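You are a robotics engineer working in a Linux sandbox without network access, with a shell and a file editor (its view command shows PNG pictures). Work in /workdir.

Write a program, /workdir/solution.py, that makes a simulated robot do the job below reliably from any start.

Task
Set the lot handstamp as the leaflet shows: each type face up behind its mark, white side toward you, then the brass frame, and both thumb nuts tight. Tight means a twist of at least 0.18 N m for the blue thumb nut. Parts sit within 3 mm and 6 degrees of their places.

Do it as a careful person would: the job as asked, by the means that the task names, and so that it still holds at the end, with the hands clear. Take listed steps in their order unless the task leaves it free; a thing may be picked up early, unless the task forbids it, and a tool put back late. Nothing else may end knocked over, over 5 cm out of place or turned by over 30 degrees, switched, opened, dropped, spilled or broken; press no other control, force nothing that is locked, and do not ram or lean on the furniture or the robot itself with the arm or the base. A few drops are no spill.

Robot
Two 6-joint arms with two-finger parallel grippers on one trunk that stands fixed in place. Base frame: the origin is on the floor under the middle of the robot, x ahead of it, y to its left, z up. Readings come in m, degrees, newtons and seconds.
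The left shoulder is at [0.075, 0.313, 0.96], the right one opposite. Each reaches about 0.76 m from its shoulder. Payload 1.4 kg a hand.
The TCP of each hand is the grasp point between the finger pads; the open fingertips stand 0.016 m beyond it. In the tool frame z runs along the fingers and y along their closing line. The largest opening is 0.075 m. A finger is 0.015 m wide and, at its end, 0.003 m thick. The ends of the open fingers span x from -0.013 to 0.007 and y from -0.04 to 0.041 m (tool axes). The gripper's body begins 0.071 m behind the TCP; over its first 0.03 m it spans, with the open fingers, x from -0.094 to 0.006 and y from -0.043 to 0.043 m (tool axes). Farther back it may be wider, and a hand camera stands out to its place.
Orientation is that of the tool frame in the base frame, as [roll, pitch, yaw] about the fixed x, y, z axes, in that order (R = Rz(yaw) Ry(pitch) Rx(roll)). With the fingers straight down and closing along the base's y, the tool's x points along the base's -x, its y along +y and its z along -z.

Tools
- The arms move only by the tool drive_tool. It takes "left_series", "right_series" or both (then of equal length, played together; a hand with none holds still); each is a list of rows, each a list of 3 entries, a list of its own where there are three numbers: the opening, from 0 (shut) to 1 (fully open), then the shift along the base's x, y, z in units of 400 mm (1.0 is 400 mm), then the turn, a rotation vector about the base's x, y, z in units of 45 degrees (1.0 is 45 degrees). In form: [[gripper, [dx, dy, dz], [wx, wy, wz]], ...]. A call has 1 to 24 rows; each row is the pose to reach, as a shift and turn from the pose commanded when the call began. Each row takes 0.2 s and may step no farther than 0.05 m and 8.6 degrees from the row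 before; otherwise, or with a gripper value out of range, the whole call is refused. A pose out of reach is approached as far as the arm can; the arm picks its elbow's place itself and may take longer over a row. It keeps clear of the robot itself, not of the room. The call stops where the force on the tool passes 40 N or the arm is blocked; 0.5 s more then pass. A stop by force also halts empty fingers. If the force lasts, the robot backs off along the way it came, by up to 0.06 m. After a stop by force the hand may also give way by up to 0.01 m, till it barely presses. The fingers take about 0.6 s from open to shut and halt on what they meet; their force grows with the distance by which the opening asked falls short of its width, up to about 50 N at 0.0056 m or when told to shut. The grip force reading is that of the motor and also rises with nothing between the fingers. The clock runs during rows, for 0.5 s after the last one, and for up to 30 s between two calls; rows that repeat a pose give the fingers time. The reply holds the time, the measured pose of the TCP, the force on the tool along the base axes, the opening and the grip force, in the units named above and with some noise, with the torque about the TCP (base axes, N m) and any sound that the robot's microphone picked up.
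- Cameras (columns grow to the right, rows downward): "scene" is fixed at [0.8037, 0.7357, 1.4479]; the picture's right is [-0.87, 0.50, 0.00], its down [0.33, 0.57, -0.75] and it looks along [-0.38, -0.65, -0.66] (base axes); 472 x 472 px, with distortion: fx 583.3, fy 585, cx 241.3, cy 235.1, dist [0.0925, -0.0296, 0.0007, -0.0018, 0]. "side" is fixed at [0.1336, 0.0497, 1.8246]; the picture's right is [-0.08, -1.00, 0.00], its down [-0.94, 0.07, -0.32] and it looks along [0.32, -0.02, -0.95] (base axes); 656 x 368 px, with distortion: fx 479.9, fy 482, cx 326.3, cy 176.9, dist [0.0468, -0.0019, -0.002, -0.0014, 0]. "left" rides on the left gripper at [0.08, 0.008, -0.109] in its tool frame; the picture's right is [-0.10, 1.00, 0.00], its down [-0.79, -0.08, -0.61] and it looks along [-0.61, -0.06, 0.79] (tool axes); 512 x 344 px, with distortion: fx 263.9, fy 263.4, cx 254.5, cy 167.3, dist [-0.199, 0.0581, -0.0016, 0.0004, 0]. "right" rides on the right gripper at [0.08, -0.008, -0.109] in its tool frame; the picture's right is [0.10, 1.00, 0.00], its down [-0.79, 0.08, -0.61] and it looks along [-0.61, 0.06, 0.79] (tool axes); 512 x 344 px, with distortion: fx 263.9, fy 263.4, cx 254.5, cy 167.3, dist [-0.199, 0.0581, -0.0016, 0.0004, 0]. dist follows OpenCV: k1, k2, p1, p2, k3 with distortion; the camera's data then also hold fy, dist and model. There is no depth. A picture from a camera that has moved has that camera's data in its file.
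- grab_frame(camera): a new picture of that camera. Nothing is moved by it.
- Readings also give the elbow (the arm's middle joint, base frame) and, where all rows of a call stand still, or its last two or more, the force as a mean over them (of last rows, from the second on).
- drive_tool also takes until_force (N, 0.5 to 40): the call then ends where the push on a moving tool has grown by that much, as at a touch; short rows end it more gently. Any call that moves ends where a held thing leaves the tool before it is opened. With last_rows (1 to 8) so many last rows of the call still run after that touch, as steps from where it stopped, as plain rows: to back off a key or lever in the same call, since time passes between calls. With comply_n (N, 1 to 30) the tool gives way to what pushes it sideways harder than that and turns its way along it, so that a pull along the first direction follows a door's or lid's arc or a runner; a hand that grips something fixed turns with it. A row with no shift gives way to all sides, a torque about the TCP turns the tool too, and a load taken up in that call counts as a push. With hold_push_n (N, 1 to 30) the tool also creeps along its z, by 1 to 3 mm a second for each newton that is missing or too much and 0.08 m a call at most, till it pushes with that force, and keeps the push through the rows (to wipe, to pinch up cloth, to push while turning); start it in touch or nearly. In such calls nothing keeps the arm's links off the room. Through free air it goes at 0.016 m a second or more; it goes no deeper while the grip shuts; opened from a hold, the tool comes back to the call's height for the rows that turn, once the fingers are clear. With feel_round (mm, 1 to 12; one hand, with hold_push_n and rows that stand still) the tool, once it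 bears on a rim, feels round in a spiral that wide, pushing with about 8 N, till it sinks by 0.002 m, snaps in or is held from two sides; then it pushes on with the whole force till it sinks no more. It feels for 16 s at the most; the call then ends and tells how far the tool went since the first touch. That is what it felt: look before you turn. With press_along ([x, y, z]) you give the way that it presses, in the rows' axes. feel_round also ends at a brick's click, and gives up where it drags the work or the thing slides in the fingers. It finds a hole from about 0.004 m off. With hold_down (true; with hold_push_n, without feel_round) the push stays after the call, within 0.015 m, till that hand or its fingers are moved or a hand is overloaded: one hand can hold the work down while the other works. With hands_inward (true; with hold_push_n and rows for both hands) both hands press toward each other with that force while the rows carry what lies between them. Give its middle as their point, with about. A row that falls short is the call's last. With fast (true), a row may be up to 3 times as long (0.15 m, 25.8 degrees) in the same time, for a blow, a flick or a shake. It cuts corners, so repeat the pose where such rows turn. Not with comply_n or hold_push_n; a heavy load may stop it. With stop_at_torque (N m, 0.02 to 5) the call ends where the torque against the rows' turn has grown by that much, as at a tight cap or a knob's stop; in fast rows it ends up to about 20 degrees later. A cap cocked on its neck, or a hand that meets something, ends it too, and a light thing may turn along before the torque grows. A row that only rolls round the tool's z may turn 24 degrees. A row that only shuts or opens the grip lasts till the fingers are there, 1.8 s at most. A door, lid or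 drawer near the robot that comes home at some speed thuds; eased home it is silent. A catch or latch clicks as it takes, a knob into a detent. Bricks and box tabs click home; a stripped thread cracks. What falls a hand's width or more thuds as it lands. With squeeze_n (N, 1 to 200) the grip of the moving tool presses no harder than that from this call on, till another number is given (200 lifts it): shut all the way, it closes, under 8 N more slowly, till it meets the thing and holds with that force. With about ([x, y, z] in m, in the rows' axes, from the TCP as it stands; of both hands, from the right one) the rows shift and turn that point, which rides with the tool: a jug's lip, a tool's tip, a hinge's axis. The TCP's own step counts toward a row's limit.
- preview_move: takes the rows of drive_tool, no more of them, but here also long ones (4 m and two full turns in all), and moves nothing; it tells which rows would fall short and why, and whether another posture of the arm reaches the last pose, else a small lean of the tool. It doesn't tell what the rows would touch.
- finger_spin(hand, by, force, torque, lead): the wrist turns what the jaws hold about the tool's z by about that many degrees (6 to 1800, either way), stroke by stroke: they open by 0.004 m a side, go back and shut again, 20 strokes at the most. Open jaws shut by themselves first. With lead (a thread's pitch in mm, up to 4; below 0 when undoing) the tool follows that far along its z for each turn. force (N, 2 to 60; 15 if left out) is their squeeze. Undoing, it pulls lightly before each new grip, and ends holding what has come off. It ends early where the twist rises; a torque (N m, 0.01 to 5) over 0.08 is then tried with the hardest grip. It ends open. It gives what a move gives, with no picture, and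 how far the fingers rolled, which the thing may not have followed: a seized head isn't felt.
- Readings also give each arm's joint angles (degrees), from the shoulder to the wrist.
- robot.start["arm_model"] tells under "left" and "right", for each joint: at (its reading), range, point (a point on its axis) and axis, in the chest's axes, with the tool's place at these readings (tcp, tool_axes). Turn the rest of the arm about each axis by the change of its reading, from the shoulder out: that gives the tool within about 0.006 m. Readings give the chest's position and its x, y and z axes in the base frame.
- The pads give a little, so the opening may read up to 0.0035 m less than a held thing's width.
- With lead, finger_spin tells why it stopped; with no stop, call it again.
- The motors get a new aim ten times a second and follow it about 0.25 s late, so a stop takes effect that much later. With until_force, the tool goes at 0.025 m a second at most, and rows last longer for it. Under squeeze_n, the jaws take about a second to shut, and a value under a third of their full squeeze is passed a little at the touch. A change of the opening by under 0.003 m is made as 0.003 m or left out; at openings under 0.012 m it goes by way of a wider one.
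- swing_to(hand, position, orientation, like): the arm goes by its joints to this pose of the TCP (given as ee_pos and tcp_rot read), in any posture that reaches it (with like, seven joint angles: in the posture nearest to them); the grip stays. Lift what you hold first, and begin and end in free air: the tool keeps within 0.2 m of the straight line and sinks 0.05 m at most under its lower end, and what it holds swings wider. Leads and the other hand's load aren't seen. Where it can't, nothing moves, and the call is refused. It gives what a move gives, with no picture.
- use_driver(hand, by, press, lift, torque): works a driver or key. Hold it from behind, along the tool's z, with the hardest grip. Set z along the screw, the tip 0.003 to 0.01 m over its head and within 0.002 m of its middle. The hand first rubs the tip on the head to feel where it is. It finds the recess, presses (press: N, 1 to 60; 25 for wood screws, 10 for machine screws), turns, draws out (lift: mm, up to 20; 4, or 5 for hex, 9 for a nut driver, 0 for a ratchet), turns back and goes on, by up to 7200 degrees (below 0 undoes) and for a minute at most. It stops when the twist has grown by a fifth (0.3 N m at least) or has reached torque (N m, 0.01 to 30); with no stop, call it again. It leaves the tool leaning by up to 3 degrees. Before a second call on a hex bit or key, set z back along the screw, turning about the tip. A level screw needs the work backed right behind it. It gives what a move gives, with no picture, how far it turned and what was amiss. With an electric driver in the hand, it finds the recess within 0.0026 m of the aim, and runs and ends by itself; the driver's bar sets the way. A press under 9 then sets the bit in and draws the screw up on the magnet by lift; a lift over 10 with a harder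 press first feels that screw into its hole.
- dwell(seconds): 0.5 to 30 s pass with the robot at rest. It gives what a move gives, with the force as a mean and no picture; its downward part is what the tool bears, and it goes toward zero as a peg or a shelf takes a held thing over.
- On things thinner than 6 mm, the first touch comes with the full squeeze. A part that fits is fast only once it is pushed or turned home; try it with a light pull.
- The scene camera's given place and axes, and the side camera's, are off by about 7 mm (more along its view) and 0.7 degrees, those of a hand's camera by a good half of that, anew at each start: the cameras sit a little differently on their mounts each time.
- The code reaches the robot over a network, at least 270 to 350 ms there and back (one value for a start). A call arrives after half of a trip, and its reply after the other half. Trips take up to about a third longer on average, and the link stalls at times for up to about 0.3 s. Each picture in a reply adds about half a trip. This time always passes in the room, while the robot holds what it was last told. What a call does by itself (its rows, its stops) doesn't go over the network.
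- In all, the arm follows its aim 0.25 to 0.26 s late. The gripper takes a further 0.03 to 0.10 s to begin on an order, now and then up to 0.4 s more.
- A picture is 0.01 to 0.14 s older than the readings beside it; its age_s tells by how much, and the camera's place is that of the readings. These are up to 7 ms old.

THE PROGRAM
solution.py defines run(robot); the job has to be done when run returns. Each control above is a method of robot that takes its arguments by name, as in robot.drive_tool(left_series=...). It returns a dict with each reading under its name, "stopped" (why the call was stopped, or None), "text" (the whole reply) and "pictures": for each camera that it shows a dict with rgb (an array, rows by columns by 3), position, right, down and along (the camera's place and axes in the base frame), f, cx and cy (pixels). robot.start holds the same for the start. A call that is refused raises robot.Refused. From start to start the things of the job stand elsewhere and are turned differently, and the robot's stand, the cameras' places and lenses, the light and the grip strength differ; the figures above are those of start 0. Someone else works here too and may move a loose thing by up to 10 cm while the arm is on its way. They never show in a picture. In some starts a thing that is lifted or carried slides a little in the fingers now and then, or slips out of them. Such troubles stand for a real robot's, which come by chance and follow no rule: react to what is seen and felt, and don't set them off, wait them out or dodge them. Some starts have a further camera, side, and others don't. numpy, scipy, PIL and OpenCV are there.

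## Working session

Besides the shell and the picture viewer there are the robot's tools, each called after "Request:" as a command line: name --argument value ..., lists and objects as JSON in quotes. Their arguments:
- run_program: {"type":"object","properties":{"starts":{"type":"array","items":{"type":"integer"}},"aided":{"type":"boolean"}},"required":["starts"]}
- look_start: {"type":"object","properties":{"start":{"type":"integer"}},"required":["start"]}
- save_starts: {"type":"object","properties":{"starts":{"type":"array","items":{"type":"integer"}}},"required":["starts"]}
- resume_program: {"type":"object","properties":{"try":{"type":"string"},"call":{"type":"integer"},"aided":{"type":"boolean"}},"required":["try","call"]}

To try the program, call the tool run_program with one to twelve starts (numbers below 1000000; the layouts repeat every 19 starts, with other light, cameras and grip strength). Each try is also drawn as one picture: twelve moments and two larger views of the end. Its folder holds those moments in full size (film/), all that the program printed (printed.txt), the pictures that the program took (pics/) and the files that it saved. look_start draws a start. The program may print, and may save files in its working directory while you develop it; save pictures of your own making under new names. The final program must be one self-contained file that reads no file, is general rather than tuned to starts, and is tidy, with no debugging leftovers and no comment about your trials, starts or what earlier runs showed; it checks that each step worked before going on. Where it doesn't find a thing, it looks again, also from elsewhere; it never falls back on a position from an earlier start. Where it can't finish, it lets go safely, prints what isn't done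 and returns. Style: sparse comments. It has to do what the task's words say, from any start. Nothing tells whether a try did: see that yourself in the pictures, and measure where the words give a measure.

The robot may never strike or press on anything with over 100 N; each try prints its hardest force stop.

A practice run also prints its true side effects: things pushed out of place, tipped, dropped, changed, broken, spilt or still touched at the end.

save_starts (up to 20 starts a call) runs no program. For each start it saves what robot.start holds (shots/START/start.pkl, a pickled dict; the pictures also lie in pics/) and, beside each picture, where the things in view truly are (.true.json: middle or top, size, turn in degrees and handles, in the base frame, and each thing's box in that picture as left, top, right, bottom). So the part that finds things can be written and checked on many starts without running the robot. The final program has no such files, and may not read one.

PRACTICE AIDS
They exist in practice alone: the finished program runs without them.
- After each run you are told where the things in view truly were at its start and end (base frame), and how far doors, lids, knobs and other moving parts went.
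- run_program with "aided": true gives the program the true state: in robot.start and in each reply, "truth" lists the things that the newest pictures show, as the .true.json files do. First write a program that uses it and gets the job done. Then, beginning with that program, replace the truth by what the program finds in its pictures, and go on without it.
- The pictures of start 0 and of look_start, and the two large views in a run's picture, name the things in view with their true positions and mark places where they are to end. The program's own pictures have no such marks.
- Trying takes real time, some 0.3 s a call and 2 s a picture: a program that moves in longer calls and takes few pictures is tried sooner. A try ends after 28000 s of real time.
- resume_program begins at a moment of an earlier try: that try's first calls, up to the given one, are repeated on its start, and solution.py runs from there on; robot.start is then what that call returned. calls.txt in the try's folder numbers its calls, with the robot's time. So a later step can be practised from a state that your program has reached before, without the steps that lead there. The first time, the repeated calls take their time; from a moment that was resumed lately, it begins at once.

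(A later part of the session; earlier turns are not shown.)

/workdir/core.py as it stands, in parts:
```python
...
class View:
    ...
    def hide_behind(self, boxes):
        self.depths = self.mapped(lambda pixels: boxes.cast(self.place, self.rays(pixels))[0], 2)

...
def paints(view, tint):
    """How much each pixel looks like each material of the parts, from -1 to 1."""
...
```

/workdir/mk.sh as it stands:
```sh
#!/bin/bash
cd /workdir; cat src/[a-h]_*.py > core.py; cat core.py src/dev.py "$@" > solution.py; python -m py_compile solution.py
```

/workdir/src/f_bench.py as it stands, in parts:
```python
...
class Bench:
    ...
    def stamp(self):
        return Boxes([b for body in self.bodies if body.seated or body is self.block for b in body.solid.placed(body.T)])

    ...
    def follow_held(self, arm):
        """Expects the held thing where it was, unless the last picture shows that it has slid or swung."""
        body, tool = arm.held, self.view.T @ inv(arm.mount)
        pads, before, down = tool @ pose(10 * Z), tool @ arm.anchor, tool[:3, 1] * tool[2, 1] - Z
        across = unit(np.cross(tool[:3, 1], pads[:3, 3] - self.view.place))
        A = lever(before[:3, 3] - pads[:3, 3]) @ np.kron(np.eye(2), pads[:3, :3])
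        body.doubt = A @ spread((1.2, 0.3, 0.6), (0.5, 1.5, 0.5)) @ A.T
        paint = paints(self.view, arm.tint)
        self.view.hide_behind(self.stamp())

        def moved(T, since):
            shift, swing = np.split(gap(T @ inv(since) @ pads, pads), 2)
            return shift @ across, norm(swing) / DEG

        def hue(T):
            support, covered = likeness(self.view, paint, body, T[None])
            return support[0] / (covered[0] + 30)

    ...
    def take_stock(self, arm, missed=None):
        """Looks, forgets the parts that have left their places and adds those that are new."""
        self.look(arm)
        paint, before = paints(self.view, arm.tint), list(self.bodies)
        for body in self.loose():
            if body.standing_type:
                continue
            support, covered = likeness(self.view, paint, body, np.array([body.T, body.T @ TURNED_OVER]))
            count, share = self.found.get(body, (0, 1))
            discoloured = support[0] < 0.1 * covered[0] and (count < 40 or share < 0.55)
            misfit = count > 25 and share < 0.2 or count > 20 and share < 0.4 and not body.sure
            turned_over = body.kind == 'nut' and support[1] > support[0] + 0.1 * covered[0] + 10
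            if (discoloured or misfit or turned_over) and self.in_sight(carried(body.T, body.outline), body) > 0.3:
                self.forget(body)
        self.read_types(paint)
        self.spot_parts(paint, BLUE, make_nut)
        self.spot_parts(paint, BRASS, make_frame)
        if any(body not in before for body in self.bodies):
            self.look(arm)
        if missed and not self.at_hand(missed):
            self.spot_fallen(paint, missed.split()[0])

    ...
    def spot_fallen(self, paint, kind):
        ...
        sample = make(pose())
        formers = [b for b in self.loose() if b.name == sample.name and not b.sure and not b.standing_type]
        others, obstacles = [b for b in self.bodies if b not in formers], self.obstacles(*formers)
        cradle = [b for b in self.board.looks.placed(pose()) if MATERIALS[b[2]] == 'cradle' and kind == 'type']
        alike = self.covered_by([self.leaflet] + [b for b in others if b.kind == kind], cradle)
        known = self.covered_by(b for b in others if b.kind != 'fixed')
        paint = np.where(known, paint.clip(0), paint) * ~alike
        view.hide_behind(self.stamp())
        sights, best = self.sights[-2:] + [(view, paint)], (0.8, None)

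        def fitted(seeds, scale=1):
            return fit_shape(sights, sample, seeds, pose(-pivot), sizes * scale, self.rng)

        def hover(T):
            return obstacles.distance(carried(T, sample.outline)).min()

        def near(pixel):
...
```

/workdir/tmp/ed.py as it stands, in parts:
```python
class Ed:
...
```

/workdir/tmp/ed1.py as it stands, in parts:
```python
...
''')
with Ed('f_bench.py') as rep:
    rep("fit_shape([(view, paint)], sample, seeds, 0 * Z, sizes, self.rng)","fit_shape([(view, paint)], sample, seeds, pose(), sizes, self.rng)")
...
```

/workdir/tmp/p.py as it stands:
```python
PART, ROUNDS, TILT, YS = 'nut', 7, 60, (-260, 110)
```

View /workdir/tmp/v.png

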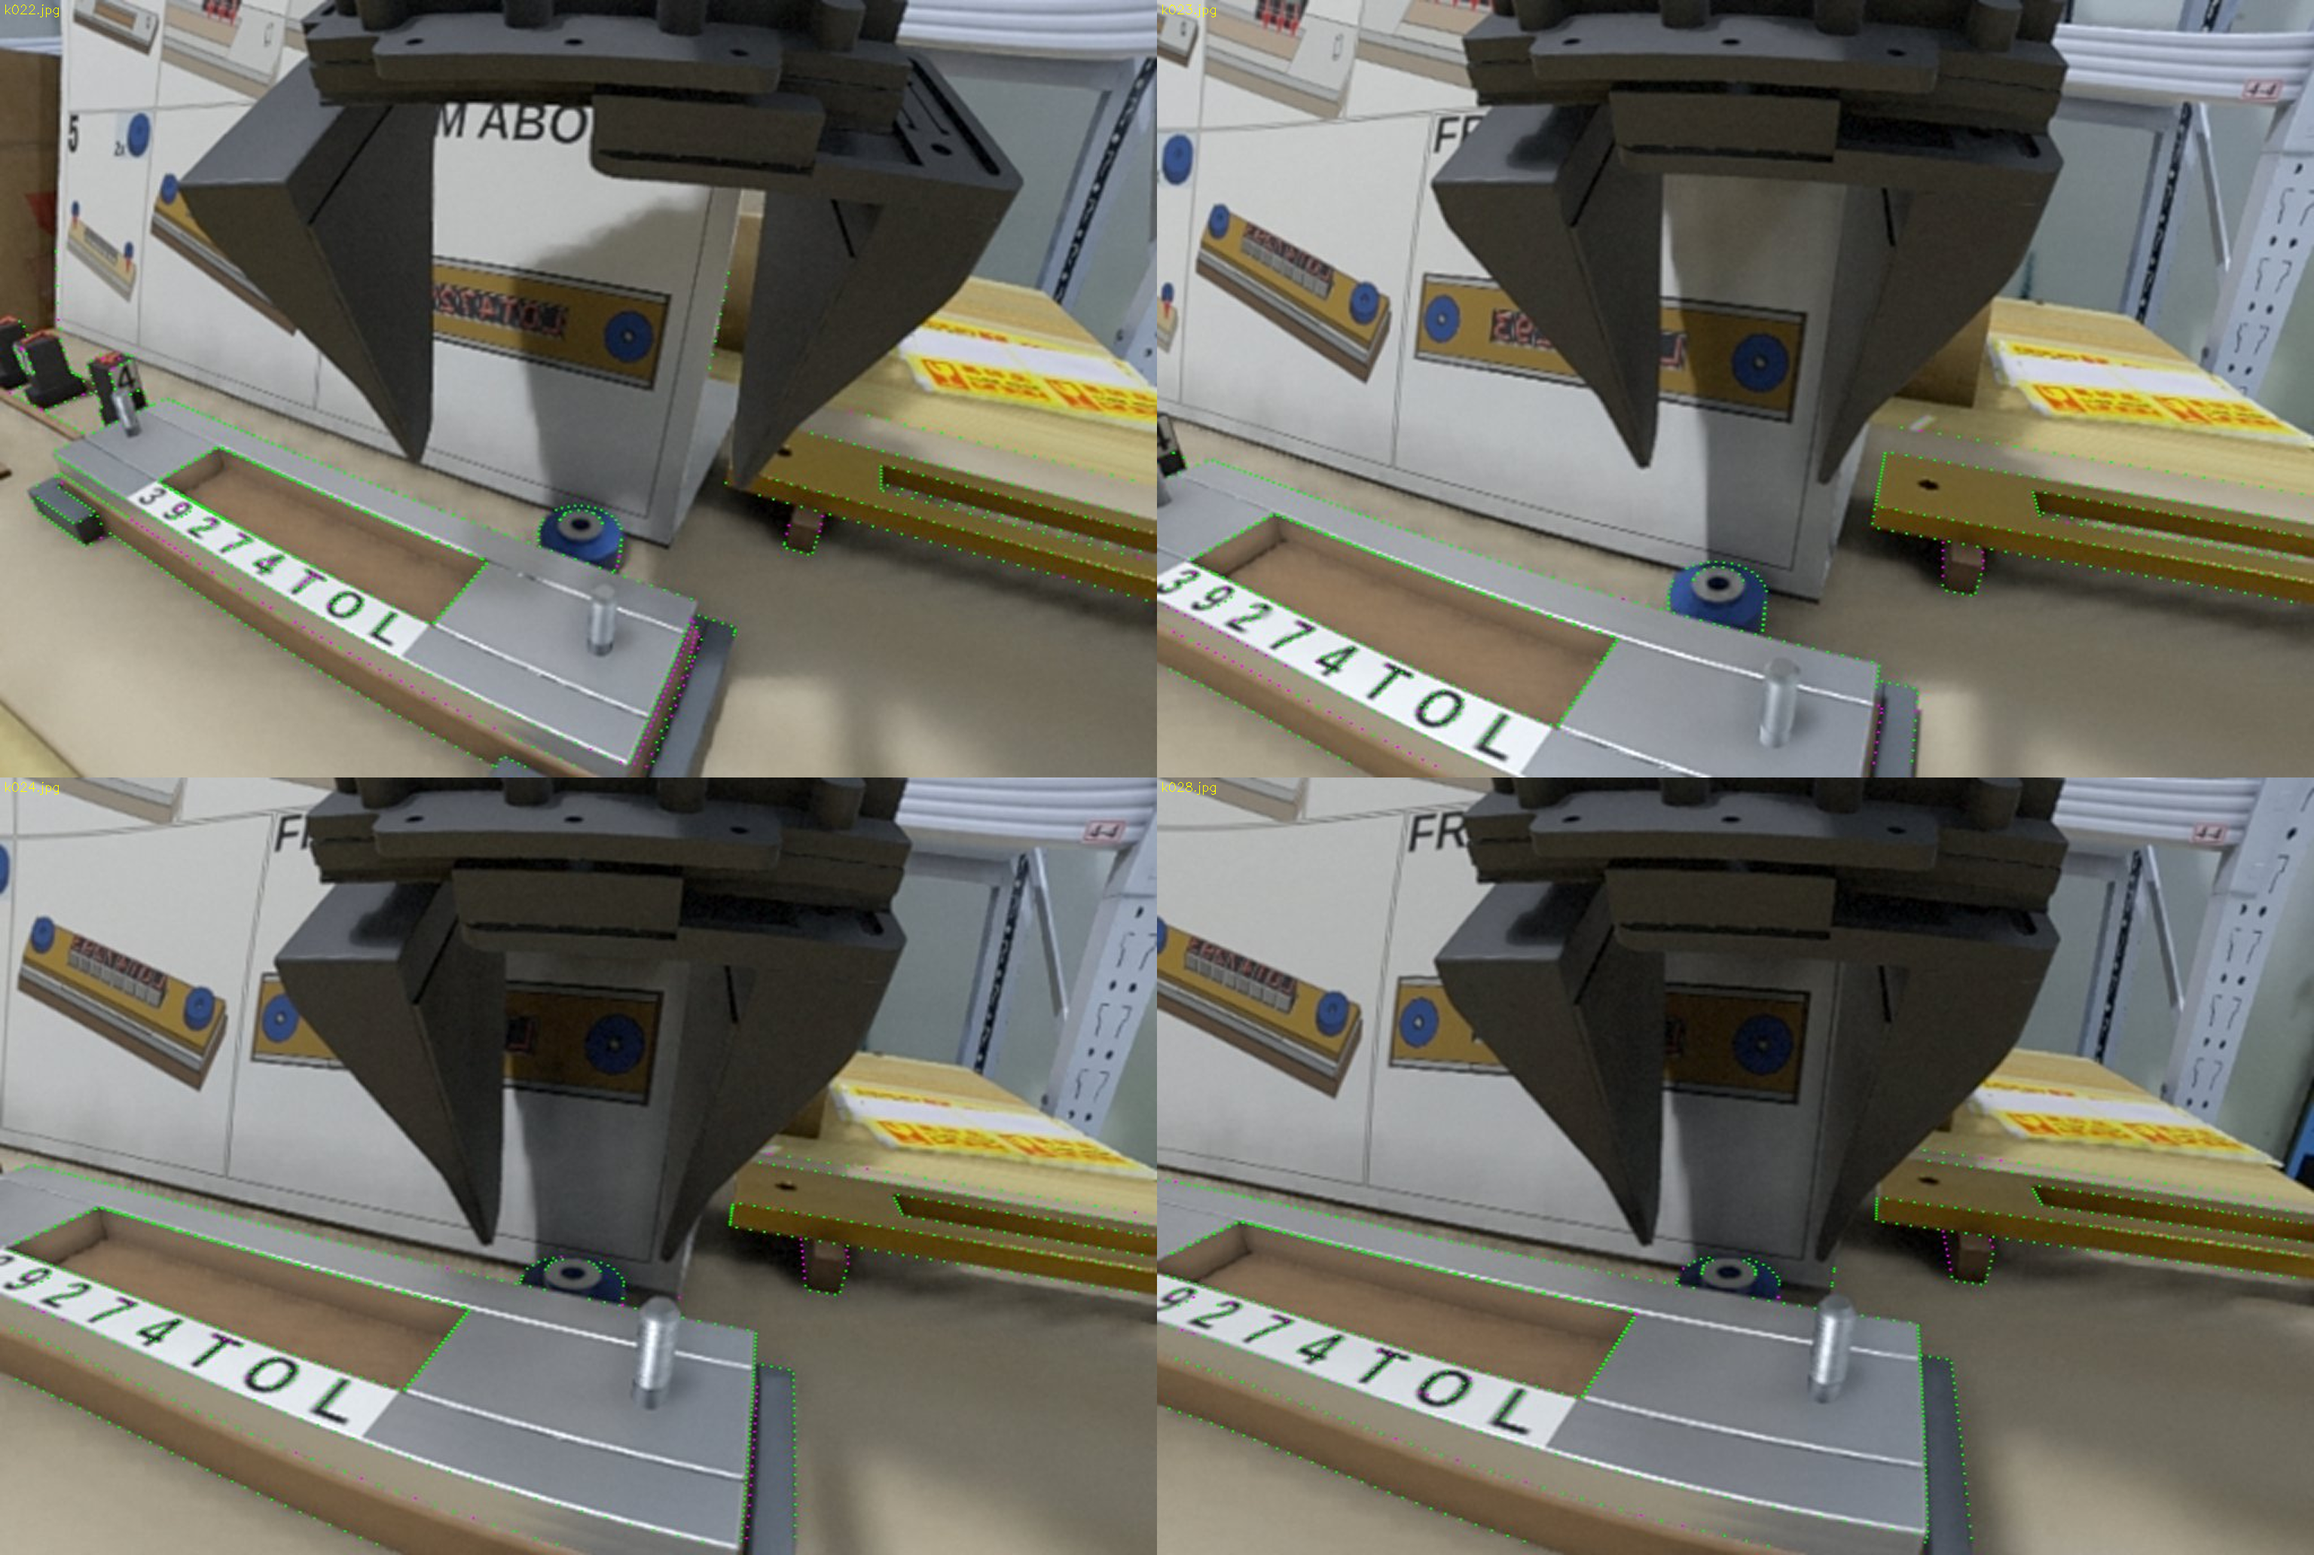

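```bash
cd /workdir; sed -n 1,110p src/c_vision.py
```

```text
# ------------------------------------------------------------------ vision

CONTRAST = np.array([[1 / 3, 1 / 3, 1 / 3], [2.5, 0, -2.5], [-2, 4, -2]])


class View:
    """A picture of a hand camera, with that camera's pose T."""

    def __init__(self, picture, T):
        self.T = T
        self.rgb = np.asarray(picture['rgb'])
        self.smooth = cv2.GaussianBlur(self.rgb.astype(np.float32), (0, 0), 0.5)
        self.focal = np.array([picture['f'], picture.get('fy', picture['f'])], float)
        self.centre = np.array([picture['cx'], picture['cy']], float)
        self.dist = np.array(picture.get('dist', np.zeros(5)), float)
        self.hidden = np.zeros(self.rgb.shape[:2], np.uint8)
        self.depths = np.full(self.hidden.shape, np.inf)

    @property
    def place(self):
        return self.T[:3, 3]

    def project(self, points):
        p = (points - self.place) @ self.T[:3, :3]
        xy = p[..., :2] / np.maximum(p[..., 2:], 1)
        xy = xy / np.maximum(norm(xy, axis=-1, keepdims=True) / 3, 1)
        x, y = xy[..., 0], xy[..., 1]
        k1, k2, p1, p2, k3 = self.dist
        r = x * x + y * y
        g = 1 + r * (k1 + r * (k2 + r * k3))
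        return np.stack([x * g + 2 * p1 * x * y + p2 * (r + 2 * x * x),
                         y * g + 2 * p2 * x * y + p1 * (r + 2 * y * y)], -1) * self.focal + self.centre

    def rays(self, pixels):
        flat = ((np.asarray(pixels, float) - self.centre) / self.focal).reshape(-1, 1, 2)
        xy = cv2.undistortPointsIter(flat, np.eye(3), self.dist, None, None, (3, 30, 1e-9))[:, 0]
        return unit(np.c_[xy, np.ones(len(xy))]) @ self.T[:3, :3].T

    def on_level(self, pixels, z):
        rays = self.rays(pixels)
        return self.place + rays * ((z - self.place[2]) / np.minimum(rays[:, 2], -1e-3))[:, None]

    def shows(self, points, margin=4):
        uv = np.round(self.project(points)).astype(int)
        size = np.array(self.hidden.shape[::-1])
        inside = ((uv >= margin) & (uv < size - margin)).all(-1)
        uv = np.clip(uv, 0, size - 1)
        ahead = (points - self.place) @ self.T[:3, 2] > 30
        return inside & ahead & (self.hidden[uv[..., 1], uv[..., 0]] == 0)

    def hide_hand(self, tool, opening):
        fingers = finger_points(opening, np.linspace(16.5, -71, 22), 6)
        palm = np.array(list(itertools.product(np.linspace(-94, 6, 9), np.linspace(-60, 60, 9), (-64, -100))))
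        near = [fingers[(fingers[:, 1] * s > 0) & (np.abs(fingers[:, 2] - z) < 6.5)]
                for s in (-1, 1) for z in np.arange(12, -70, -7)]
        for points in near + [palm]:
            hull = cv2.convexHull(np.round(self.project(carried(tool, points))).astype(np.int32))
            cv2.fillConvexPoly(self.hidden, hull, 1)
        self.hidden = cv2.dilate(self.hidden, np.ones((5, 5), np.uint8))

    def mapped(self, function, step):
        """A picture of some function of the pixels, worked out on a coarser grid."""
        rows, columns = np.mgrid[:self.hidden.shape[0]:step, :self.hidden.shape[1]:step]
        values = np.float32(function(np.c_[columns.ravel(), rows.ravel()]))
        return cv2.resize(values.reshape(rows.shape), self.hidden.shape[::-1], interpolation=cv2.INTER_NEAREST)

    def hide_behind(self, boxes):
        self.depths = self.mapped(lambda pixels: boxes.cast(self.place, self.rays(pixels))[0], 2)

    def sample(self, uv, image=None):
        uv = uv.astype(np.float32)
        return cv2.remap(self.smooth if image is None else image, uv[..., 0], uv[..., 1], cv2.INTER_CUBIC,
                         borderMode=cv2.BORDER_REPLICATE)

    def across(self, points, tangents):
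        """Pixels of edge points, the edges' normals there, and pixels moved per mm."""
        uv = self.project(points)
        motion = np.stack([self.project(points + 0.01 * axis) - uv for axis in np.eye(3)], 1) / 0.01
        along = unit(np.einsum('nk,nkj->nj', tangents, motion))
        normal = np.c_[-along[:, 1], along[:, 0]]
        return uv, normal, np.einsum('nkj,nj->nk', motion, normal)

    def seek(self, uv, normal, expected, shiny, reach):
        """Offsets along the normals to edges of the expected contrast, and their weights."""
        steps = np.arange(-reach - 2, reach + 2.01, 0.5)
        line = uv[:, None] + steps[None, :, None] * normal[:, None]
        side = np.c_[normal[:, 1], -normal[:, 0]][:, None]
        profile = sum(self.sample(line + k * side) for k in (-1, 0, 1)) / 3
        logs = np.log(np.maximum(profile, 0) + 8)
        found = (logs[:, 6:] - logs[:, :-6]) @ CONTRAST.T
        alike = (unit(found) * unit(expected)[:, None]).sum(2) > 0.4
        same_hue = (unit(found[..., 1:]) * unit(expected[:, 1:])[:, None]).sum(2) > 0.6
        good = (norm(found, axis=2) > 0.12) & (alike | (shiny != 0)[:, None] & same_hue | (shiny[:, None] * found[..., 0] > 0.7))
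        slope = norm(profile[:, 4:-2] - profile[:, 2:-4], axis=2)
        before, here, after = slope[:, :-2], slope[:, 1:-1], slope[:, 2:]
        peak = (here >= before) & (here > after) & (here > 4) & good[:, 1:-1]
        offset = steps[4:-4] + 0.25 * (after - before) / np.maximum(2 * here - before - after, 1e-6)
        merit = np.minimum(here / (slope.max(1, keepdims=True) + 1e-6), 0.6)
        merit = np.where(peak, merit * np.exp(-0.85 * np.minimum((offset / reach) ** 2, 9)), 0)
        each, best = np.arange(len(uv)), merit.argmax(1)
        weight = (merit[each, best] > 0) * np.minimum(here[each, best] / 25, 1)
        offset = np.where(weight > 0, offset[each, best], reach)
        middle = len(steps) // 2
        self.lit = profile[:, middle - 4:middle + 5].max((1, 2)) > 32
        return offset, weight


class Edges:
    """Points on those edges of some bodies that should show in a view."""
```

```bash
cd /workdir; grep -n "Trouble\|DROP\|spot \|stock\|pick\|put \|done" runs/061_start281/trace.txt | tail -60 | cut -c1-330
```

```text
159:   stock +type L[-48.3 -146.7 0.0 | 0.1 -0.1 -179.7]! +nut[19.3 -200.9 -0.0 | -0.0 0.0 133.3]!
160:  pick right nut[19.3 -200.9 -0.0 | 0.0 -0.0 -136.7] y90 t0 c0.0
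167:done take clock 334 cpu 2
169:   DROP nut [-33.4 -43.2 56.9 | 5.5 -11.7 -122.6]
175:done clear_hand clock 350 cpu 0
181:   spot nut 1.66 nut mid[-50.3 -77.3   6.5] t180 TRUE nut[-50. -77.   6.] y53 t180 nut[  25. -265.    6.] y0 t0
182:   stock -type L[-48.3 -146.7 0.0 | 0.1 -0.1 -179.7] +nut[-50.3 -77.3 13.0 | -36.3 -176.3 0.0]
186:   stock +type L[-50.2 -142.2 0.0 | -0.0 -0.0 -176.0]!
187:  pick left nut[-50.4 -77.5 13.0 | -32.9 -177.0 0.0] y-30 t140 c17.0
193:  put left [-56.0 0.0 0.0 | -0.0 -0.0 -150.0]
195:   stock -type L[-50.2 -142.2 0.0 | -0.0 -0.0 -176.0]
197:   stock -nut[-59.4 -2.8 0.0 | -0.0 -0.0 -126.6]
201:   spot nut 1.42 nut mid[-50.1  -2.5  11.1] t39 TRUE nut[-51.  -3.  12.] y209 t90 nut[  25. -265.    6.] y0 t0
202:   stock +type 4[17.3 173.4 0.0 | -0.0 0.0 0.3] +nut[-52.6 -5.7 6.0 | -15.5 37.4 54.4]
205:   spot nut 1.48 nut mid[-50.9  -2.9  13.4] t90 TRUE nut[-51.  -3.  12.] y209 t90 nut[  25. -265.    6.] y0 t0
206:   stock -nut[-52.6 -5.7 6.0 | -15.5 37.4 54.4] +nut[-56.5 -6.1 13.3 | -29.7 85.0 17.1]
209:  pick left nut[-57.9 -5.3 13.2 | -30.8 85.1 16.4] y180 t80 c11.0
215:  put left [-56.0 0.0 0.0 | -0.0 -0.0 -150.0]
218:  pick right nut[-59.0 -5.1 -0.0 | 0.0 -0.0 -8.7] y90 t0 c0.0
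224:done take clock 473 cpu 22
226:   DROP nut [-38.0 -133.9 59.6 | -12.1 -1.9 21.6]
232:done clear_hand clock 488 cpu 0
239:   stock +nut[8.8 -153.2 -0.0 | 0.0 0.0 -31.7]!
240:  pick right nut[8.8 -153.2 -0.0 | 0.0 -0.0 178.3] y90 t0 c0.0
246:done take clock 509 cpu 2
248:   DROP nut [-40.4 50.8 64.8 | -2.3 22.0 -163.1]
254:done clear_hand clock 524 cpu 0
261:   stock +nut[-41.6 47.7 -0.0 | 0.0 -0.0 -34.5]!
262:  pick right nut[-41.6 47.7 -0.0 | 0.0 -0.0 -34.5] y30 t20 c0.8
268:done take clock 543 cpu 3
274:  put right [-56.0 0.0 0.0 | 0.0 0.0 0.0]
277:done clear_hand clock 558 cpu 1
283:   stock +type 5[17.0 305.4 -0.0 | -0.0 -0.0 0.6]!
284:done put_back clock 569 cpu 2
293:   spot type 1.57 type ? mid[ -45.5 -147.9    6.9] t90 TRUE T[ -44. -284.    7.] y182 t90 O[ -46. -342.    2.] y180 t116 F[ -45. -149.    7.] y179 t90 1[ -45. -238.    7.] y180 t90
294:   stock +type ?[-45.6 -165.6 6.9 | -90.1 0.2 -0.3]
297:   spot type 1.55 type ? mid[ -45.6 -147.8    6.9] t90! TRUE T[ -44. -284.    7.] y182 t90 O[ -46. -342.    2.] y180 t116 F[ -45. -149.    7.] y179 t90 1[ -45. -238.    7.] y180 t90
298:   stock -type ?[-45.8 -165.5 6.9 | -90.1 0.4 -0.5] +type ?[-45.7 -165.5 6.9 | -90.0 0.2 -0.3]!
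299:  pick left type ?[-45.7 -165.5 6.9 | -90.0 0.2 -0.3] y-90 t45 c6.1
305:  put left [-56.0 -40.0 0.0 | 0.0 0.0 -60.0]
311:   stock +type F[-55.6 -41.5 -0.0 | 0.0 0.0 -61.1]!
312:  pick right type F[-55.6 -41.5 -0.0 | 0.0 0.0 -61.1] y90 t0 c0.0
318:  put right [-45.0 -172.7 0.0 | 0.0 0.0 0.0]
323:done put_back clock 704 cpu 22
330:   spot type 1.58 type ? mid[ -45.4 -238.8    6.9] t90 TRUE T[ -44. -284.    7.] y182 t90 O[ -46. -342.    2.] y180 t116 1[ -45. -238.    7.] y180 t90
331:   stock +type ?[-45.6 -221.1 6.9 | -0.7 126.9 -127.0]
335:   spot type 1.49 type ? mid[ -45.2 -238.8    7.5] t88! TRUE T[ -44. -284.    7.] y182 t90 O[ -46. -342.    2.] y180 t116 1[ -45. -238.    7.] y180 t90
336:   stock -type ?[-45.2 -221.7 6.9 | -0.3 127.1 -127.2] +type 1[-43.4 -271.9 0.0 | 0.0 -0.0 -179.0] +type ?[-45.3 -221.1 7.0 | 0.8 -125.4 129.1]!
337:  pick right type ?[-45.3 -221.1 7.0 | 0.8 -125.4 129.1] y-90 t65 c9.0
340:   stock -type 1[-43.4 -271.9 0.0 | 0.0 -0.0 -179.0] +type T[-43.5 -279.5 -0.0 | 0.1 -0.0 178.7]
343:   stock -type T[-43.5 -279.5 -0.0 | 0.1 -0.0 178.7] +type T[-41.1 -285.4 0.0 | 0.1 -0.1 -179.6]
347:  put right [-56.0 40.0 0.0 | -0.0 -0.0 -120.0]
351:   stock +type 1[-57.4 39.6 0.0 | -0.1 -0.1 60.1]!
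352:  pick right type 1[-57.4 39.6 0.0 | -0.1 -0.1 60.1] y90 t0 c0.0
358:  put right [-44.9 -216.6 0.0 | 0.0 0.0 0.0]
363:   stock -type T[-41.1 -285.4 0.0 | 0.1 -0.1 -179.6]
364:done put_back clock 792 cpu 23
368:done clear_hand clock 796 cpu 0
370:done park clock 800 cpu 0
371:>> Not done: type L, type O, type T, type 4, type 7, type 2, type 9, type 3, the brass frame, a tight thumb nut, a tight thumb nut
```

```bash
cd /workdir; cp -r src tmp/src_bak_0650; PYTHONPATH=tmp python - <<'E'
from ed import Ed
with Ed('f_bench.py') as rep:
    rep("""        paint, before = paints(self.view, arm.tint), list(self.bodies)
""","""        paint, before = paints(self.view, arm.tint), list(self.bodies)
        self.view.hide_behind(self.stamp())
""")
    rep("""        view.hide_behind(self.stamp())
        sights, best""","""        sights, best""")
E
grep -n "hide_behind" src/*.py tmp/b3.py tmp/n2.py tmp/a3.py; cat src/x14.py src/x17.py src/x15.py
```

```text
src/c_vision.py:67:    def hide_behind(self, boxes):
src/f_bench.py:173:        self.view.hide_behind(self.stamp())
src/f_bench.py:233:        self.view.hide_behind(self.stamp())

# ---- drop tests
_send2 = Arm.send
COUNT = {'n': None}
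def send2(self, aims, openings, may_stop=False, **k):
    if self.held and COUNT['n'] is not None and not may_stop:
        n = COUNT['n']
        if n < len(aims):
            COUNT['n'] = None; aims = aims[:n + 2]; o = np.zeros(len(aims)); o[n:] = min(self.way.width + 25, 75)
            _send2(self, aims, o, True, **k); log('   DROP', self.held.name, sp(self.held.T)); self.read(self.robot.dwell(seconds=1))
            raise Trouble('dropped')
        COUNT['n'] -= len(aims)
    return _send2(self, aims, openings, may_stop, **k)
Arm.send = send2
def truth(job, word):
    things = job.robot.last.get('truth') or []
    things = things.get('things', []) if isinstance(things, dict) else things
    return ['%s y%.0f t%s' % (np.array(t['centre']) * 1000 - job.org, t['yaw'] + 90, t.get('tilt')) for t in things if word in t['name']]
_fallen = Job.spot_fallen
def fallen(self, paint, kind):
    _fallen(self, paint, kind); things = self.robot.last.get('truth') or []; things = things.get('things', []) if isinstance(things, dict) else things
    log('   spot', kind, '%.2f' % self.merit, *['%s mid%s t%.0f%s' % (b.name, carried(b.T, (b.outline.min(0) + b.outline.max(0))[None] / 2)[0], np.degrees(np.arccos(min(b.T[2, 2], 1))), '!' * int(b.sure)) for b in self.loose() if b.kind == kind and (not b.standing_type or b.name == UNREAD)],
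        'TRUE', *['%s%s y%.0f t%s' % (NAMES.get(t['name'][:-5], t['name'][-3:]), np.array(t['centre']) * 1000 - self.org, t['yaw'] + 90, t.get('tilt')) for t in things if (t.get('tilt', 0) > 8 or kind != 'type') and t['name'].split()[-1] == kind])
Dev.spot_fallen = fallen
def frame_drops(job, rounds, seed):
    rng = np.random.default_rng(seed); goal = job.block.T @ pose(Z * BLOCK_TOP)
    def take():
        job.clear_block(FRAME); return job.fetch(FRAME, goal)
    for i in range(rounds):
        t0 = max(a.reply['clock'] for a in job.arms); arm = job.persist(take); _print('round', i, 'took %.0f s' % (max(a.reply['clock'] for a in job.arms) - t0))
        starts = [pose((115, -213, 55)), pose((-125, rng.uniform(-120, 120), 33))]
        try:
            for T in starts[::1 if rng.random() < 0.7 else -1]:
                if arm.joints_for(T @ inv(arm.grip))[1] > 8: break
            job.travel(arm, T @ inv(arm.grip)); n0 = len(job.robot.log)
            COUNT['n'] = int(rng.integers(3, 18) if T[0, 3] > 0 else rng.integers(1, 9))
            job.travel(arm, shifted(goal, Z * 47) @ inv(arm.grip)); COUNT['n'] = 0
            arm.slide(shifted(goal, Z * 32 + np.r_[rng.normal(0, 3, 2), 0]) @ inv(arm.grip), 4)
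        except Trouble as t: log(t)
        COUNT['n'] = None; job.persist(job.clear_hand); job.look(job.view_from(job.last_seen[FRAME] * (1, 1, 0), 130)); _print('  lies', *truth(job, 'frame'))
def main(robot):
    job = resume(robot, CK); finish(job, lambda: frame_drops(job, ROUNDS, SEED))
def over_drops(job, rounds, seed):
    rng = np.random.default_rng(seed); goal = job.block.T @ pose(Z * BLOCK_TOP)
    def take():
        job.clear_block(FRAME); return job.fetch(FRAME, goal)
    for i in range(rounds):
        t0 = max(a.reply['clock'] for a in job.arms); arm = job.persist(take); _print('round', i, 'took %.0f s' % (max(a.reply['clock'] for a in job.arms) - t0))
        try:
            T = nudged(shifted(goal, Z * rng.uniform(31, 47)), np.r_[rng.normal(0, 3, 2), 0, 0, 0, rng.normal(0, 1.5) * DEG])
            job.travel(arm, shifted(T, 12 * Z) @ inv(arm.grip)); job.look(arm); arm.poise(T @ inv(arm.grip), tries=2); COUNT['n'] = 0
            arm.slide(shifted(T, 2 * Z) @ inv(arm.grip), 1)
        except Trouble as t: log(t)
        COUNT['n'] = None; job.persist(job.clear_hand); job.look(job.view_from(job.last_seen[FRAME] * (1, 1, 0), 130)); _print('  lies', *truth(job, 'frame'))
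    job.persist(job.set_frame); job.persist(job.spread_line); job.persist(job.inspect)
def main(robot):
    job = resume(robot, CK); finish(job, lambda: globals()[TEST](job, ROUNDS, SEED))

def part_drops(job, name, rounds, seed):
    rng = np.random.default_rng(seed)
    if name == NUT:
        other = job.find(NUT, np.array([25., -400, 0])); other.seated = True; goal = job.block.T @ pose((0, -STUD_Y, STUD_TOP - 4))
    else: goal = job.slot_place(0, 1)
    def take():
        job.clear_block(name); return job.fetch(name, goal)
    clock = lambda: max(a.reply['clock'] for a in job.arms)
    for i in range(rounds + 1):
        t0 = clock(); arm = job.persist(take); _print('round', i, 'took %.0f s' % (clock() - t0))
        if i == rounds: break
        for _ in range(40):
            T = nudged(arm.held.T, np.r_[0, 0, 0, arm.tool[:3, 1] * rng.uniform(-1, 1) * TILT * DEG]); T = nudged(T, np.r_[0, 0, 0, 0, 0, rng.uniform(-1, 1)])
            T[:3, 3] = rng.uniform(-90, 25), rng.uniform(*YS), rng.uniform(45, 70)
            if arm.joints_for(T @ inv(arm.grip))[1] > 15 and clearance(arm, job.obstacles(), [T @ inv(arm.grip)], 50, carried(arm.grip, arm.held.outline))[0] > 5: break
        try:
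            job.travel(arm, T @ inv(arm.grip)); COUNT['n'] = 0
            arm.slide(shifted(arm.tool, np.r_[rng.normal(0, 8, 2), 4]), 6)
        except Trouble as t: log(t)
        COUNT['n'] = None; job.persist(job.clear_hand); job.look(job.view_from(job.last_seen[name] * (1, 1, 0), 130))
        things = job.robot.last.get('truth') or []; things = things.get('things', []) if isinstance(things, dict) else things
        _print('  lies', *['%s %s t%s' % (t['name'], np.array(t['centre']) * 1000 - job.org, t.get('tilt')) for t in things if t.get('tilt', 0) > 8 and t['name'].split()[-1] in ('nut', 'type')])
    job.persist(job.clear_hand)
    for name in list(job.homes): job.persist(job.put_back, name, tries=4)
def main(robot):
    job = Dev(robot)
    def stage():
        job.persist(job.survey); _print(sorted(job.homes)); part_drops(job, PART, ROUNDS, int(time.time()))
    finish(job, stage)
# ---- whole job with drops
_pick = Dev.pick; DRNG = np.random.default_rng(int(time.time())); DROPPED = collections.Counter()
def pick(self, arm, body, grip):
    if DROPPED[body.name] < 1 + (body.kind == 'nut') and body.name != UNREAD and DRNG.random() < CHANCE[body.kind]:
        COUNT['n'] = int(DRNG.integers(2, 17)); DROPPED[body.name] += 1
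    _pick(self, arm, body, grip)
Dev.pick = pick
_release = Job.release
def release(arm, extra): COUNT['n'] = None; _release(arm, extra)
Dev.release = staticmethod(release)
_work = Dev.work
def work(self, *a): COUNT['n'] = None; _work(self, *a)
Dev.work = work
def main(robot):
    job = Dev(robot); finish(job, job.do)
```

```bash
cd /workdir; echo "PART, ROUNDS, TILT, YS = 'type 3', 6, 40, (-110, 260)" > tmp/p.py; ./mk.sh src/x14.py src/x17.py tmp/p.py
```

```text
(no output)
```

Request:
run_program --starts '[283,285,290,297]' --aided true

```text
start 283: the program ran to its end; ended at 883 s after 392 calls; force stops 0; side effects: none; picture: runs/062_start283/film.png
truly, at the start (base frame, m): figure nine type middle [0.433, 0.355, 0.74], turned -90.0 degrees; figure two type middle [0.433, 0.267, 0.74], turned -90.0 degrees; letter l type middle [0.433, 0.223, 0.74], turned -90.0 degrees; figure three type middle [0.495, 0.311, 0.74], turned -90.0 degrees; figure seven type middle [0.495, 0.267, 0.74], turned -90.0 degrees; figure four type middle [0.495, 0.223, 0.74], turned -90.0 degrees; letter t type middle [0.433, -0.211, 0.74], turned -90.0 degrees; letter o type middle [0.433, -0.255, 0.74], turned -90.0 degrees; brass clamp frame middle [0.593, -0.163, 0.738], turned -90.0 degrees; blue thumb nut middle [0.503, -0.145, 0.728], turned -90.0 degrees; blue thumb nut middle [0.503, -0.215, 0.728], turned -90.0 degrees; letter f type middle [0.433, -0.123, 0.74], turned -90.0 degrees; figure one type middle [0.433, -0.167, 0.74], turned -90.0 degrees; handstamp block middle [0.478, 0.05, 0.744], turned -90.0 degrees; packing carton front flap middle [0.52, 0.515, 0.87], turned to 6.0 degrees (shut -90.0, open 60.0); stamp board middle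 [0.544, 0.05, 0.722], turned -90.0 degrees
truly, at the end (base frame, m): figure nine type middle [0.433, 0.355, 0.74], turned -90.0 degrees; figure two type middle [0.433, 0.267, 0.74], turned -90.0 degrees; letter l type middle [0.433, 0.223, 0.74], turned -90.0 degrees; figure three type middle [0.424, 0.047, 0.74], turned -90.0 degrees; figure seven type middle [0.495, 0.267, 0.74], turned -90.0 degrees; figure four type middle [0.495, 0.223, 0.74], turned -90.0 degrees; letter t type middle [0.433, -0.211, 0.74], turned -90.0 degrees; letter o type middle [0.433, -0.255, 0.74], turned -90.0 degrees; brass clamp frame middle [0.593, -0.163, 0.738], turned -90.0 degrees; blue thumb nut middle [0.503, -0.145, 0.728], turned -90.0 degrees; blue thumb nut middle [0.503, -0.215, 0.728], turned -90.0 degrees; packing carton front flap middle [0.52, 0.515, 0.87], turned to 6.0 degrees (shut -90.0, open 60.0); letter e type middle [0.433, 0.311, 0.74], turned -90.0 degrees; figure five type middle [0.495, 0.355, 0.74], turned -90.0 degrees; packing carton right flap middle [0.58, 0.431, 0.866], turned to 5.0 degrees (shut -90.0, open 60.0); packing carton left flap middle [0.58, 0.6, 0.866], turned to 7.0 degrees (shut -90.0, open 60.0)
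truly, parts that move: packing carton front flap turns from -90 (shut) to 60 (open) degrees: 6 at the start, 6 to 6 on the way, 6 at the end; packing carton right flap turns from -90 (shut) to 60 (open) degrees: 5 at the start, 5 to 5 on the way, 5 at the end; packing carton left flap turns from -90 (shut) to 60 (open) degrees: 7 at the start, 7 to 7 on the way, 7 at the end
['type 1', 'type 5', 'type E', 'type F']
round 0 took 60 s
  lies figure three type [-24.  53.  32.] t90
round 1 took 52 s
  lies figure three type [-71. 135.   7.] t90
Trouble: the type ? is not where it was
round 2 took 130 s
  lies figure three type [ 36. 265.  12.] t90
round 3 took 135 s
  lies figure three type [-39.   6.   7.] t90
Trouble: no room for the fingers at the type ?
round 4 took 160 s
  lies figure three type [-55. 100.   7.] t90
round 5 took 80 s
  lies figure three type [-96.  86.  -5.] t90
round 6 took 68 s
Not done: type L, type O, type T, type 4, type 7, type 2, type 9, type 3, the brass frame, a tight thumb nut, a tight thumb nut

start 285: the program ran to its end; ended at 831 s after 402 calls; force stops 0; side effects: none; picture: runs/062_start285/film.png
truly, at the start (base frame, m): figure nine type middle [0.483, 0.405, 0.74], turned -90.0 degrees; figure two type middle [0.483, 0.317, 0.74], turned -90.0 degrees; letter l type middle [0.483, 0.273, 0.74], turned -90.0 degrees; figure three type middle [0.545, 0.361, 0.74], turned -90.0 degrees; figure seven type middle [0.545, 0.317, 0.74], turned -90.0 degrees; figure four type middle [0.545, 0.273, 0.74], turned -90.0 degrees; letter t type middle [0.483, -0.161, 0.74], turned -90.0 degrees; letter o type middle [0.483, -0.205, 0.74], turned -90.0 degrees; brass clamp frame middle [0.643, -0.113, 0.738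], turned -90.0 degrees; blue thumb nut middle [0.553, -0.095, 0.728], turned -90.0 degrees; blue thumb nut middle [0.553, -0.165, 0.728], turned -90.0 degrees; packing carton front flap middle [0.57, 0.565, 0.87], turned to 6.0 degrees (shut -90.0, open 60.0); letter e type middle [0.483, 0.361, 0.74], turned -90.0 degrees; packing carton right flap middle [0.63, 0.48, 0.866], turned to 5.0 degrees (shut -90.0, open 60.0); packing carton left flap middle [0.63, 0.65, 0.866], turned to 7.0 degrees (shut -90.0, open 60.0); figure five type middle [0.545, 0.405, 0.74], turned -90.0 degrees
truly, at the end (base frame, m): figure nine type middle [0.483, 0.405, 0.74], turned -90.0 degrees; figure two type middle [0.483, 0.317, 0.74], turned -89.0 degrees; letter l type middle [0.483, 0.273, 0.74], turned -90.0 degrees; figure three type middle [0.416, 0.102, 0.728], turned -89.0 degrees; figure seven type middle [0.473, 0.101, 0.74], turned -89.0 degrees; figure four type middle [0.545, 0.273, 0.74], turned -90.0 degrees; letter t type middle [0.483, -0.161, 0.74], turned -90.0 degrees; letter o type middle [0.483, -0.205, 0.74], turned -90.0 degrees; brass clamp frame middle [0.643, -0.113, 0.738], turned -90.0 degrees; blue thumb nut middle [0.553, -0.095, 0.728], turned -90.0 degrees; blue thumb nut middle [0.553, -0.165, 0.728], turned -90.0 degrees; letter e type middle [0.483, 0.361, 0.74], turned -90.0 degrees; packing carton front flap middle [0.57, 0.565, 0.87], turned to 6.0 degrees (shut -90.0, open 60.0); figure five type middle [0.545, 0.405, 0.74], turned -90.0 degrees; packing carton right flap middle [0.63, 0.48, 0.866], turned to 5.0 degrees (shut -90.0, open 60.0); packing carton left flap middle [0.63, 0.65, 0.866], turned to 7.0 degrees (shut -90.0, open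 60.0)
truly, parts that move: packing carton front flap turns from -90 (shut) to 60 (open) degrees: 6 at the start, 6 to 6 on the way, 6 at the end; packing carton right flap turns from -90 (shut) to 60 (open) degrees: 5 at the start, 5 to 5 on the way, 5 at the end; packing carton left flap turns from -90 (shut) to 60 (open) degrees: 7 at the start, 7 to 7 on the way, 7 at the end
['type 1', 'type 5', 'type E', 'type F']
round 0 took 46 s
  lies figure three type [-69.  53.   7.] t90
round 1 took 66 s
  lies figure three type [-21. 242.  12.] t72
Trouble: no room for the fingers at the type ?
round 2 took 116 s
  lies figure three type [-59. -30.   7.] t90
round 3 took 107 s
  lies figure three type [-53.  41.   7.] t90
round 4 took 127 s
  lies figure three type [-8. 20. 33.] t76
round 5 took 107 s
  lies figure three type [-126.   13.   -2.] t100
round 6 took 69 s
Not done: type L, type O, type T, type 4, type 7, type 2, type 9, type 3, the brass frame, a tight thumb nut, a tight thumb nut

start 290: the program ran to its end; ended at 1860 s after 620 calls; force stops 0; side effects: none; picture: runs/062_start290/film.png
truly, at the start (base frame, m): figure nine type middle [0.383, 0.205, 0.74], turned -90.0 degrees; figure two type middle [0.383, 0.117, 0.74], turned -90.0 degrees; letter l type middle [0.383, 0.073, 0.74], turned -90.0 degrees; figure three type middle [0.445, 0.161, 0.74], turned -90.0 degrees; figure seven type middle [0.445, 0.117, 0.74], turned -90.0 degrees; figure four type middle [0.445, 0.058, 0.74], turned 176.0 degrees; letter t type middle [0.383, -0.361, 0.74], turned -90.0 degrees; letter o type middle [0.383, -0.405, 0.74], turned -90.0 degrees; brass clamp frame middle [0.543, -0.313, 0.738], turned -90.0 degrees; blue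 thumb nut middle [0.453, -0.295, 0.728], turned -90.0 degrees; blue thumb nut middle [0.471, -0.35, 0.728], turned -124.0 degrees; packing carton front flap middle [0.47, 0.365, 0.87], turned to 6.0 degrees (shut -90.0, open 60.0); packing carton left flap middle [0.53, 0.45, 0.866], turned to 7.0 degrees (shut -90.0, open 60.0); packing carton right flap middle [0.53, 0.28, 0.866], turned to 5.0 degrees (shut -90.0, open 60.0); packing carton back flap middle [0.589, 0.365, 0.87], turned to 4.0 degrees (shut -90.0, open 60.0); packing carton middle [0.53, 0.365, 0.773], turned -90.0 degrees
truly, at the end (base frame, m): figure nine type middle [0.383, 0.205, 0.74], turned -90.0 degrees; figure two type middle [0.383, 0.117, 0.74], turned -90.0 degrees; letter l type middle [0.384, 0.074, 0.74], turned -91.0 degrees; figure three type middle [0.373, -0.101, 0.74], turned -90.0 degrees; figure seven type middle [0.445, 0.117, 0.74], turned -90.0 degrees; figure four type middle [0.445, 0.058, 0.74], turned 176.0 degrees; letter t type middle [0.383, -0.361, 0.74], turned -90.0 degrees; letter o type middle [0.383, -0.405, 0.74], turned -90.0 degrees; brass clamp frame middle [0.543, -0.313, 0.738], turned -90.0 degrees; blue thumb nut middle [0.453, -0.295, 0.728], turned -90.0 degrees; blue thumb nut middle [0.471, -0.35, 0.728], turned -124.0 degrees; packing carton front flap middle [0.47, 0.365, 0.87], turned to 6.0 degrees (shut -90.0, open 60.0); packing carton left flap middle [0.53, 0.45, 0.866], turned to 7.0 degrees (shut -90.0, open 60.0); figure one type middle [0.383, -0.317, 0.74], turned -90.0 degrees; dispatch card middle [0.43, 0.6, 0.71], turned -87.0 degrees; letter f type middle [0.383, -0.273, 0.74], turned -90.0 degrees
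truly, parts that move: packing carton front flap turns from -90 (shut) to 60 (open) degrees: 6 at the start, 6 to 6 on the way, 6 at the end; packing carton left flap turns from -90 (shut) to 60 (open) degrees: 7 at the start, 7 to 7 on the way, 7 at the end; packing carton right flap turns from -90 (shut) to 60 (open) degrees: 5 at the start, 5 to 5 on the way, 5 at the end; packing carton back flap turns from -90 (shut) to 60 (open) degrees: 4 at the start, 4 to 4 on the way, 4 at the end
['type 1', 'type 5', 'type E', 'type F']
round 0 took 64 s
  lies figure three type [-12. 139.  11.] t74
Trouble: the type ? has slipped out of the fingers
round 1 took 612 s
  lies figure three type [ 47. 130.  10.] t100
Trouble: no room for the fingers at the type ?
round 2 took 379 s
  lies figure three type [-113.  142.   -5.] t90
Trouble: the type 3 was not found
round 3 took 372 s
  lies figure three type [-128.  -38.   -5.] t90
round 4 took 71 s
  lies figure three type [-93. 190.  -5.] t90
Trouble: a pose was out of reach
round 5 took 72 s
  lies figure three type [-50. -47.   7.] t90
Trouble: a pose was out of reach
round 6 took 94 s
Not done: type L, type O, type T, type 4, type 7, type 2, type 9, type 3, the brass frame, a tight thumb nut, a tight thumb nut

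start 297: the program ran to its end; ended at 311 s after 118 calls; force stops 0; side effects: none; picture: runs/062_start297/film.png
truly, at the start (base frame, m): figure nine type middle [0.483, 0.305, 0.74], turned -90.0 degrees; figure two type middle [0.483, 0.217, 0.74], turned -90.0 degrees; letter l type middle [0.483, 0.173, 0.74], turned -90.0 degrees; figure three type middle [0.545, 0.261, 0.74], turned -90.0 degrees; figure seven type middle [0.545, 0.217, 0.74], turned -90.0 degrees; figure four type middle [0.545, 0.173, 0.74], turned -90.0 degrees; letter t type middle [0.483, -0.261, 0.74], turned -90.0 degrees; letter o type middle [0.483, -0.305, 0.74], turned -90.0 degrees; brass clamp frame middle [0.643, -0.213, 0.738], turned -90.0 degrees; blue thumb nut middle [0.553, -0.195, 0.728], turned -90.0 degrees; blue thumb nut middle [0.553, -0.265, 0.728], turned -90.0 degrees; packing carton front flap middle [0.57, 0.465, 0.87], turned to 6.0 degrees (shut -90.0, open 60.0); packing carton left flap middle [0.63, 0.55, 0.866], turned to 7.0 degrees (shut -90.0, open 60.0); packing carton right flap middle [0.63, 0.38, 0.866], turned to 5.0 degrees (shut -90.0, open 60.0); letter e type middle [0.483, 0.261, 0.74], turned -90.0 degrees; figure five type middle [0.545, 0.305, 0.74], turned -90.0 degrees
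truly, at the end (base frame, m): figure nine type middle [0.483, 0.305, 0.74], turned -90.0 degrees; figure two type middle [0.483, 0.217, 0.74], turned -90.0 degrees; letter l type middle [0.483, 0.173, 0.74], turned -90.0 degrees; figure three type middle [0.528, 0.038, 0.749], turned -171.0 degrees; figure seven type middle [0.545, 0.217, 0.74], turned -90.0 degrees; figure four type middle [0.545, 0.173, 0.74], turned -90.0 degrees; letter t type middle [0.483, -0.261, 0.74], turned -90.0 degrees; letter o type middle [0.483, -0.305, 0.74], turned -90.0 degrees; brass clamp frame middle [0.643, -0.213, 0.738], turned -90.0 degrees; blue thumb nut middle [0.553, -0.195, 0.728], turned -90.0 degrees; blue thumb nut middle [0.553, -0.265, 0.728], turned -90.0 degrees; packing carton front flap middle [0.57, 0.465, 0.87], turned to 6.0 degrees (shut -90.0, open 60.0); letter e type middle [0.483, 0.261, 0.74], turned -90.0 degrees; figure one type middle [0.483, -0.217, 0.74], turned -90.0 degrees; packing carton left flap middle [0.63, 0.55, 0.866], turned to 7.0 degrees (shut -90.0, open 60.0); figure five type middle [0.545, 0.305, 0.74], turned -90.0 degrees
truly, parts that move: packing carton front flap turns from -90 (shut) to 60 (open) degrees: 6 at the start, 6 to 6 on the way, 6 at the end; packing carton left flap turns from -90 (shut) to 60 (open) degrees: 7 at the start, 7 to 7 on the way, 7 at the end; packing carton right flap turns from -90 (shut) to 60 (open) degrees: 5 at the start, 5 to 5 on the way, 5 at the end
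['type 1', 'type 5', 'type E', 'type F']
round 0 took 66 s
  lies
round 1 took 47 s
  lies figure three type [ 0. 38. 27.] t94
Trouble: no way to take the type 3
Trouble: no way to take the type ?
Trouble: no way to take the type ?
Trouble: no way to take the type ?
Trouble: no way to take the type ?
Trouble: no way to take the type ?
Trouble: no way to take the type ?
Trouble: no way to take the type ?
Stopped: no way to take the type ?
Not done: type L, type O, type T, type 4, type 7, type 2, type 9, type 3, the brass frame, a tight thumb nut, a tight thumb nut
```

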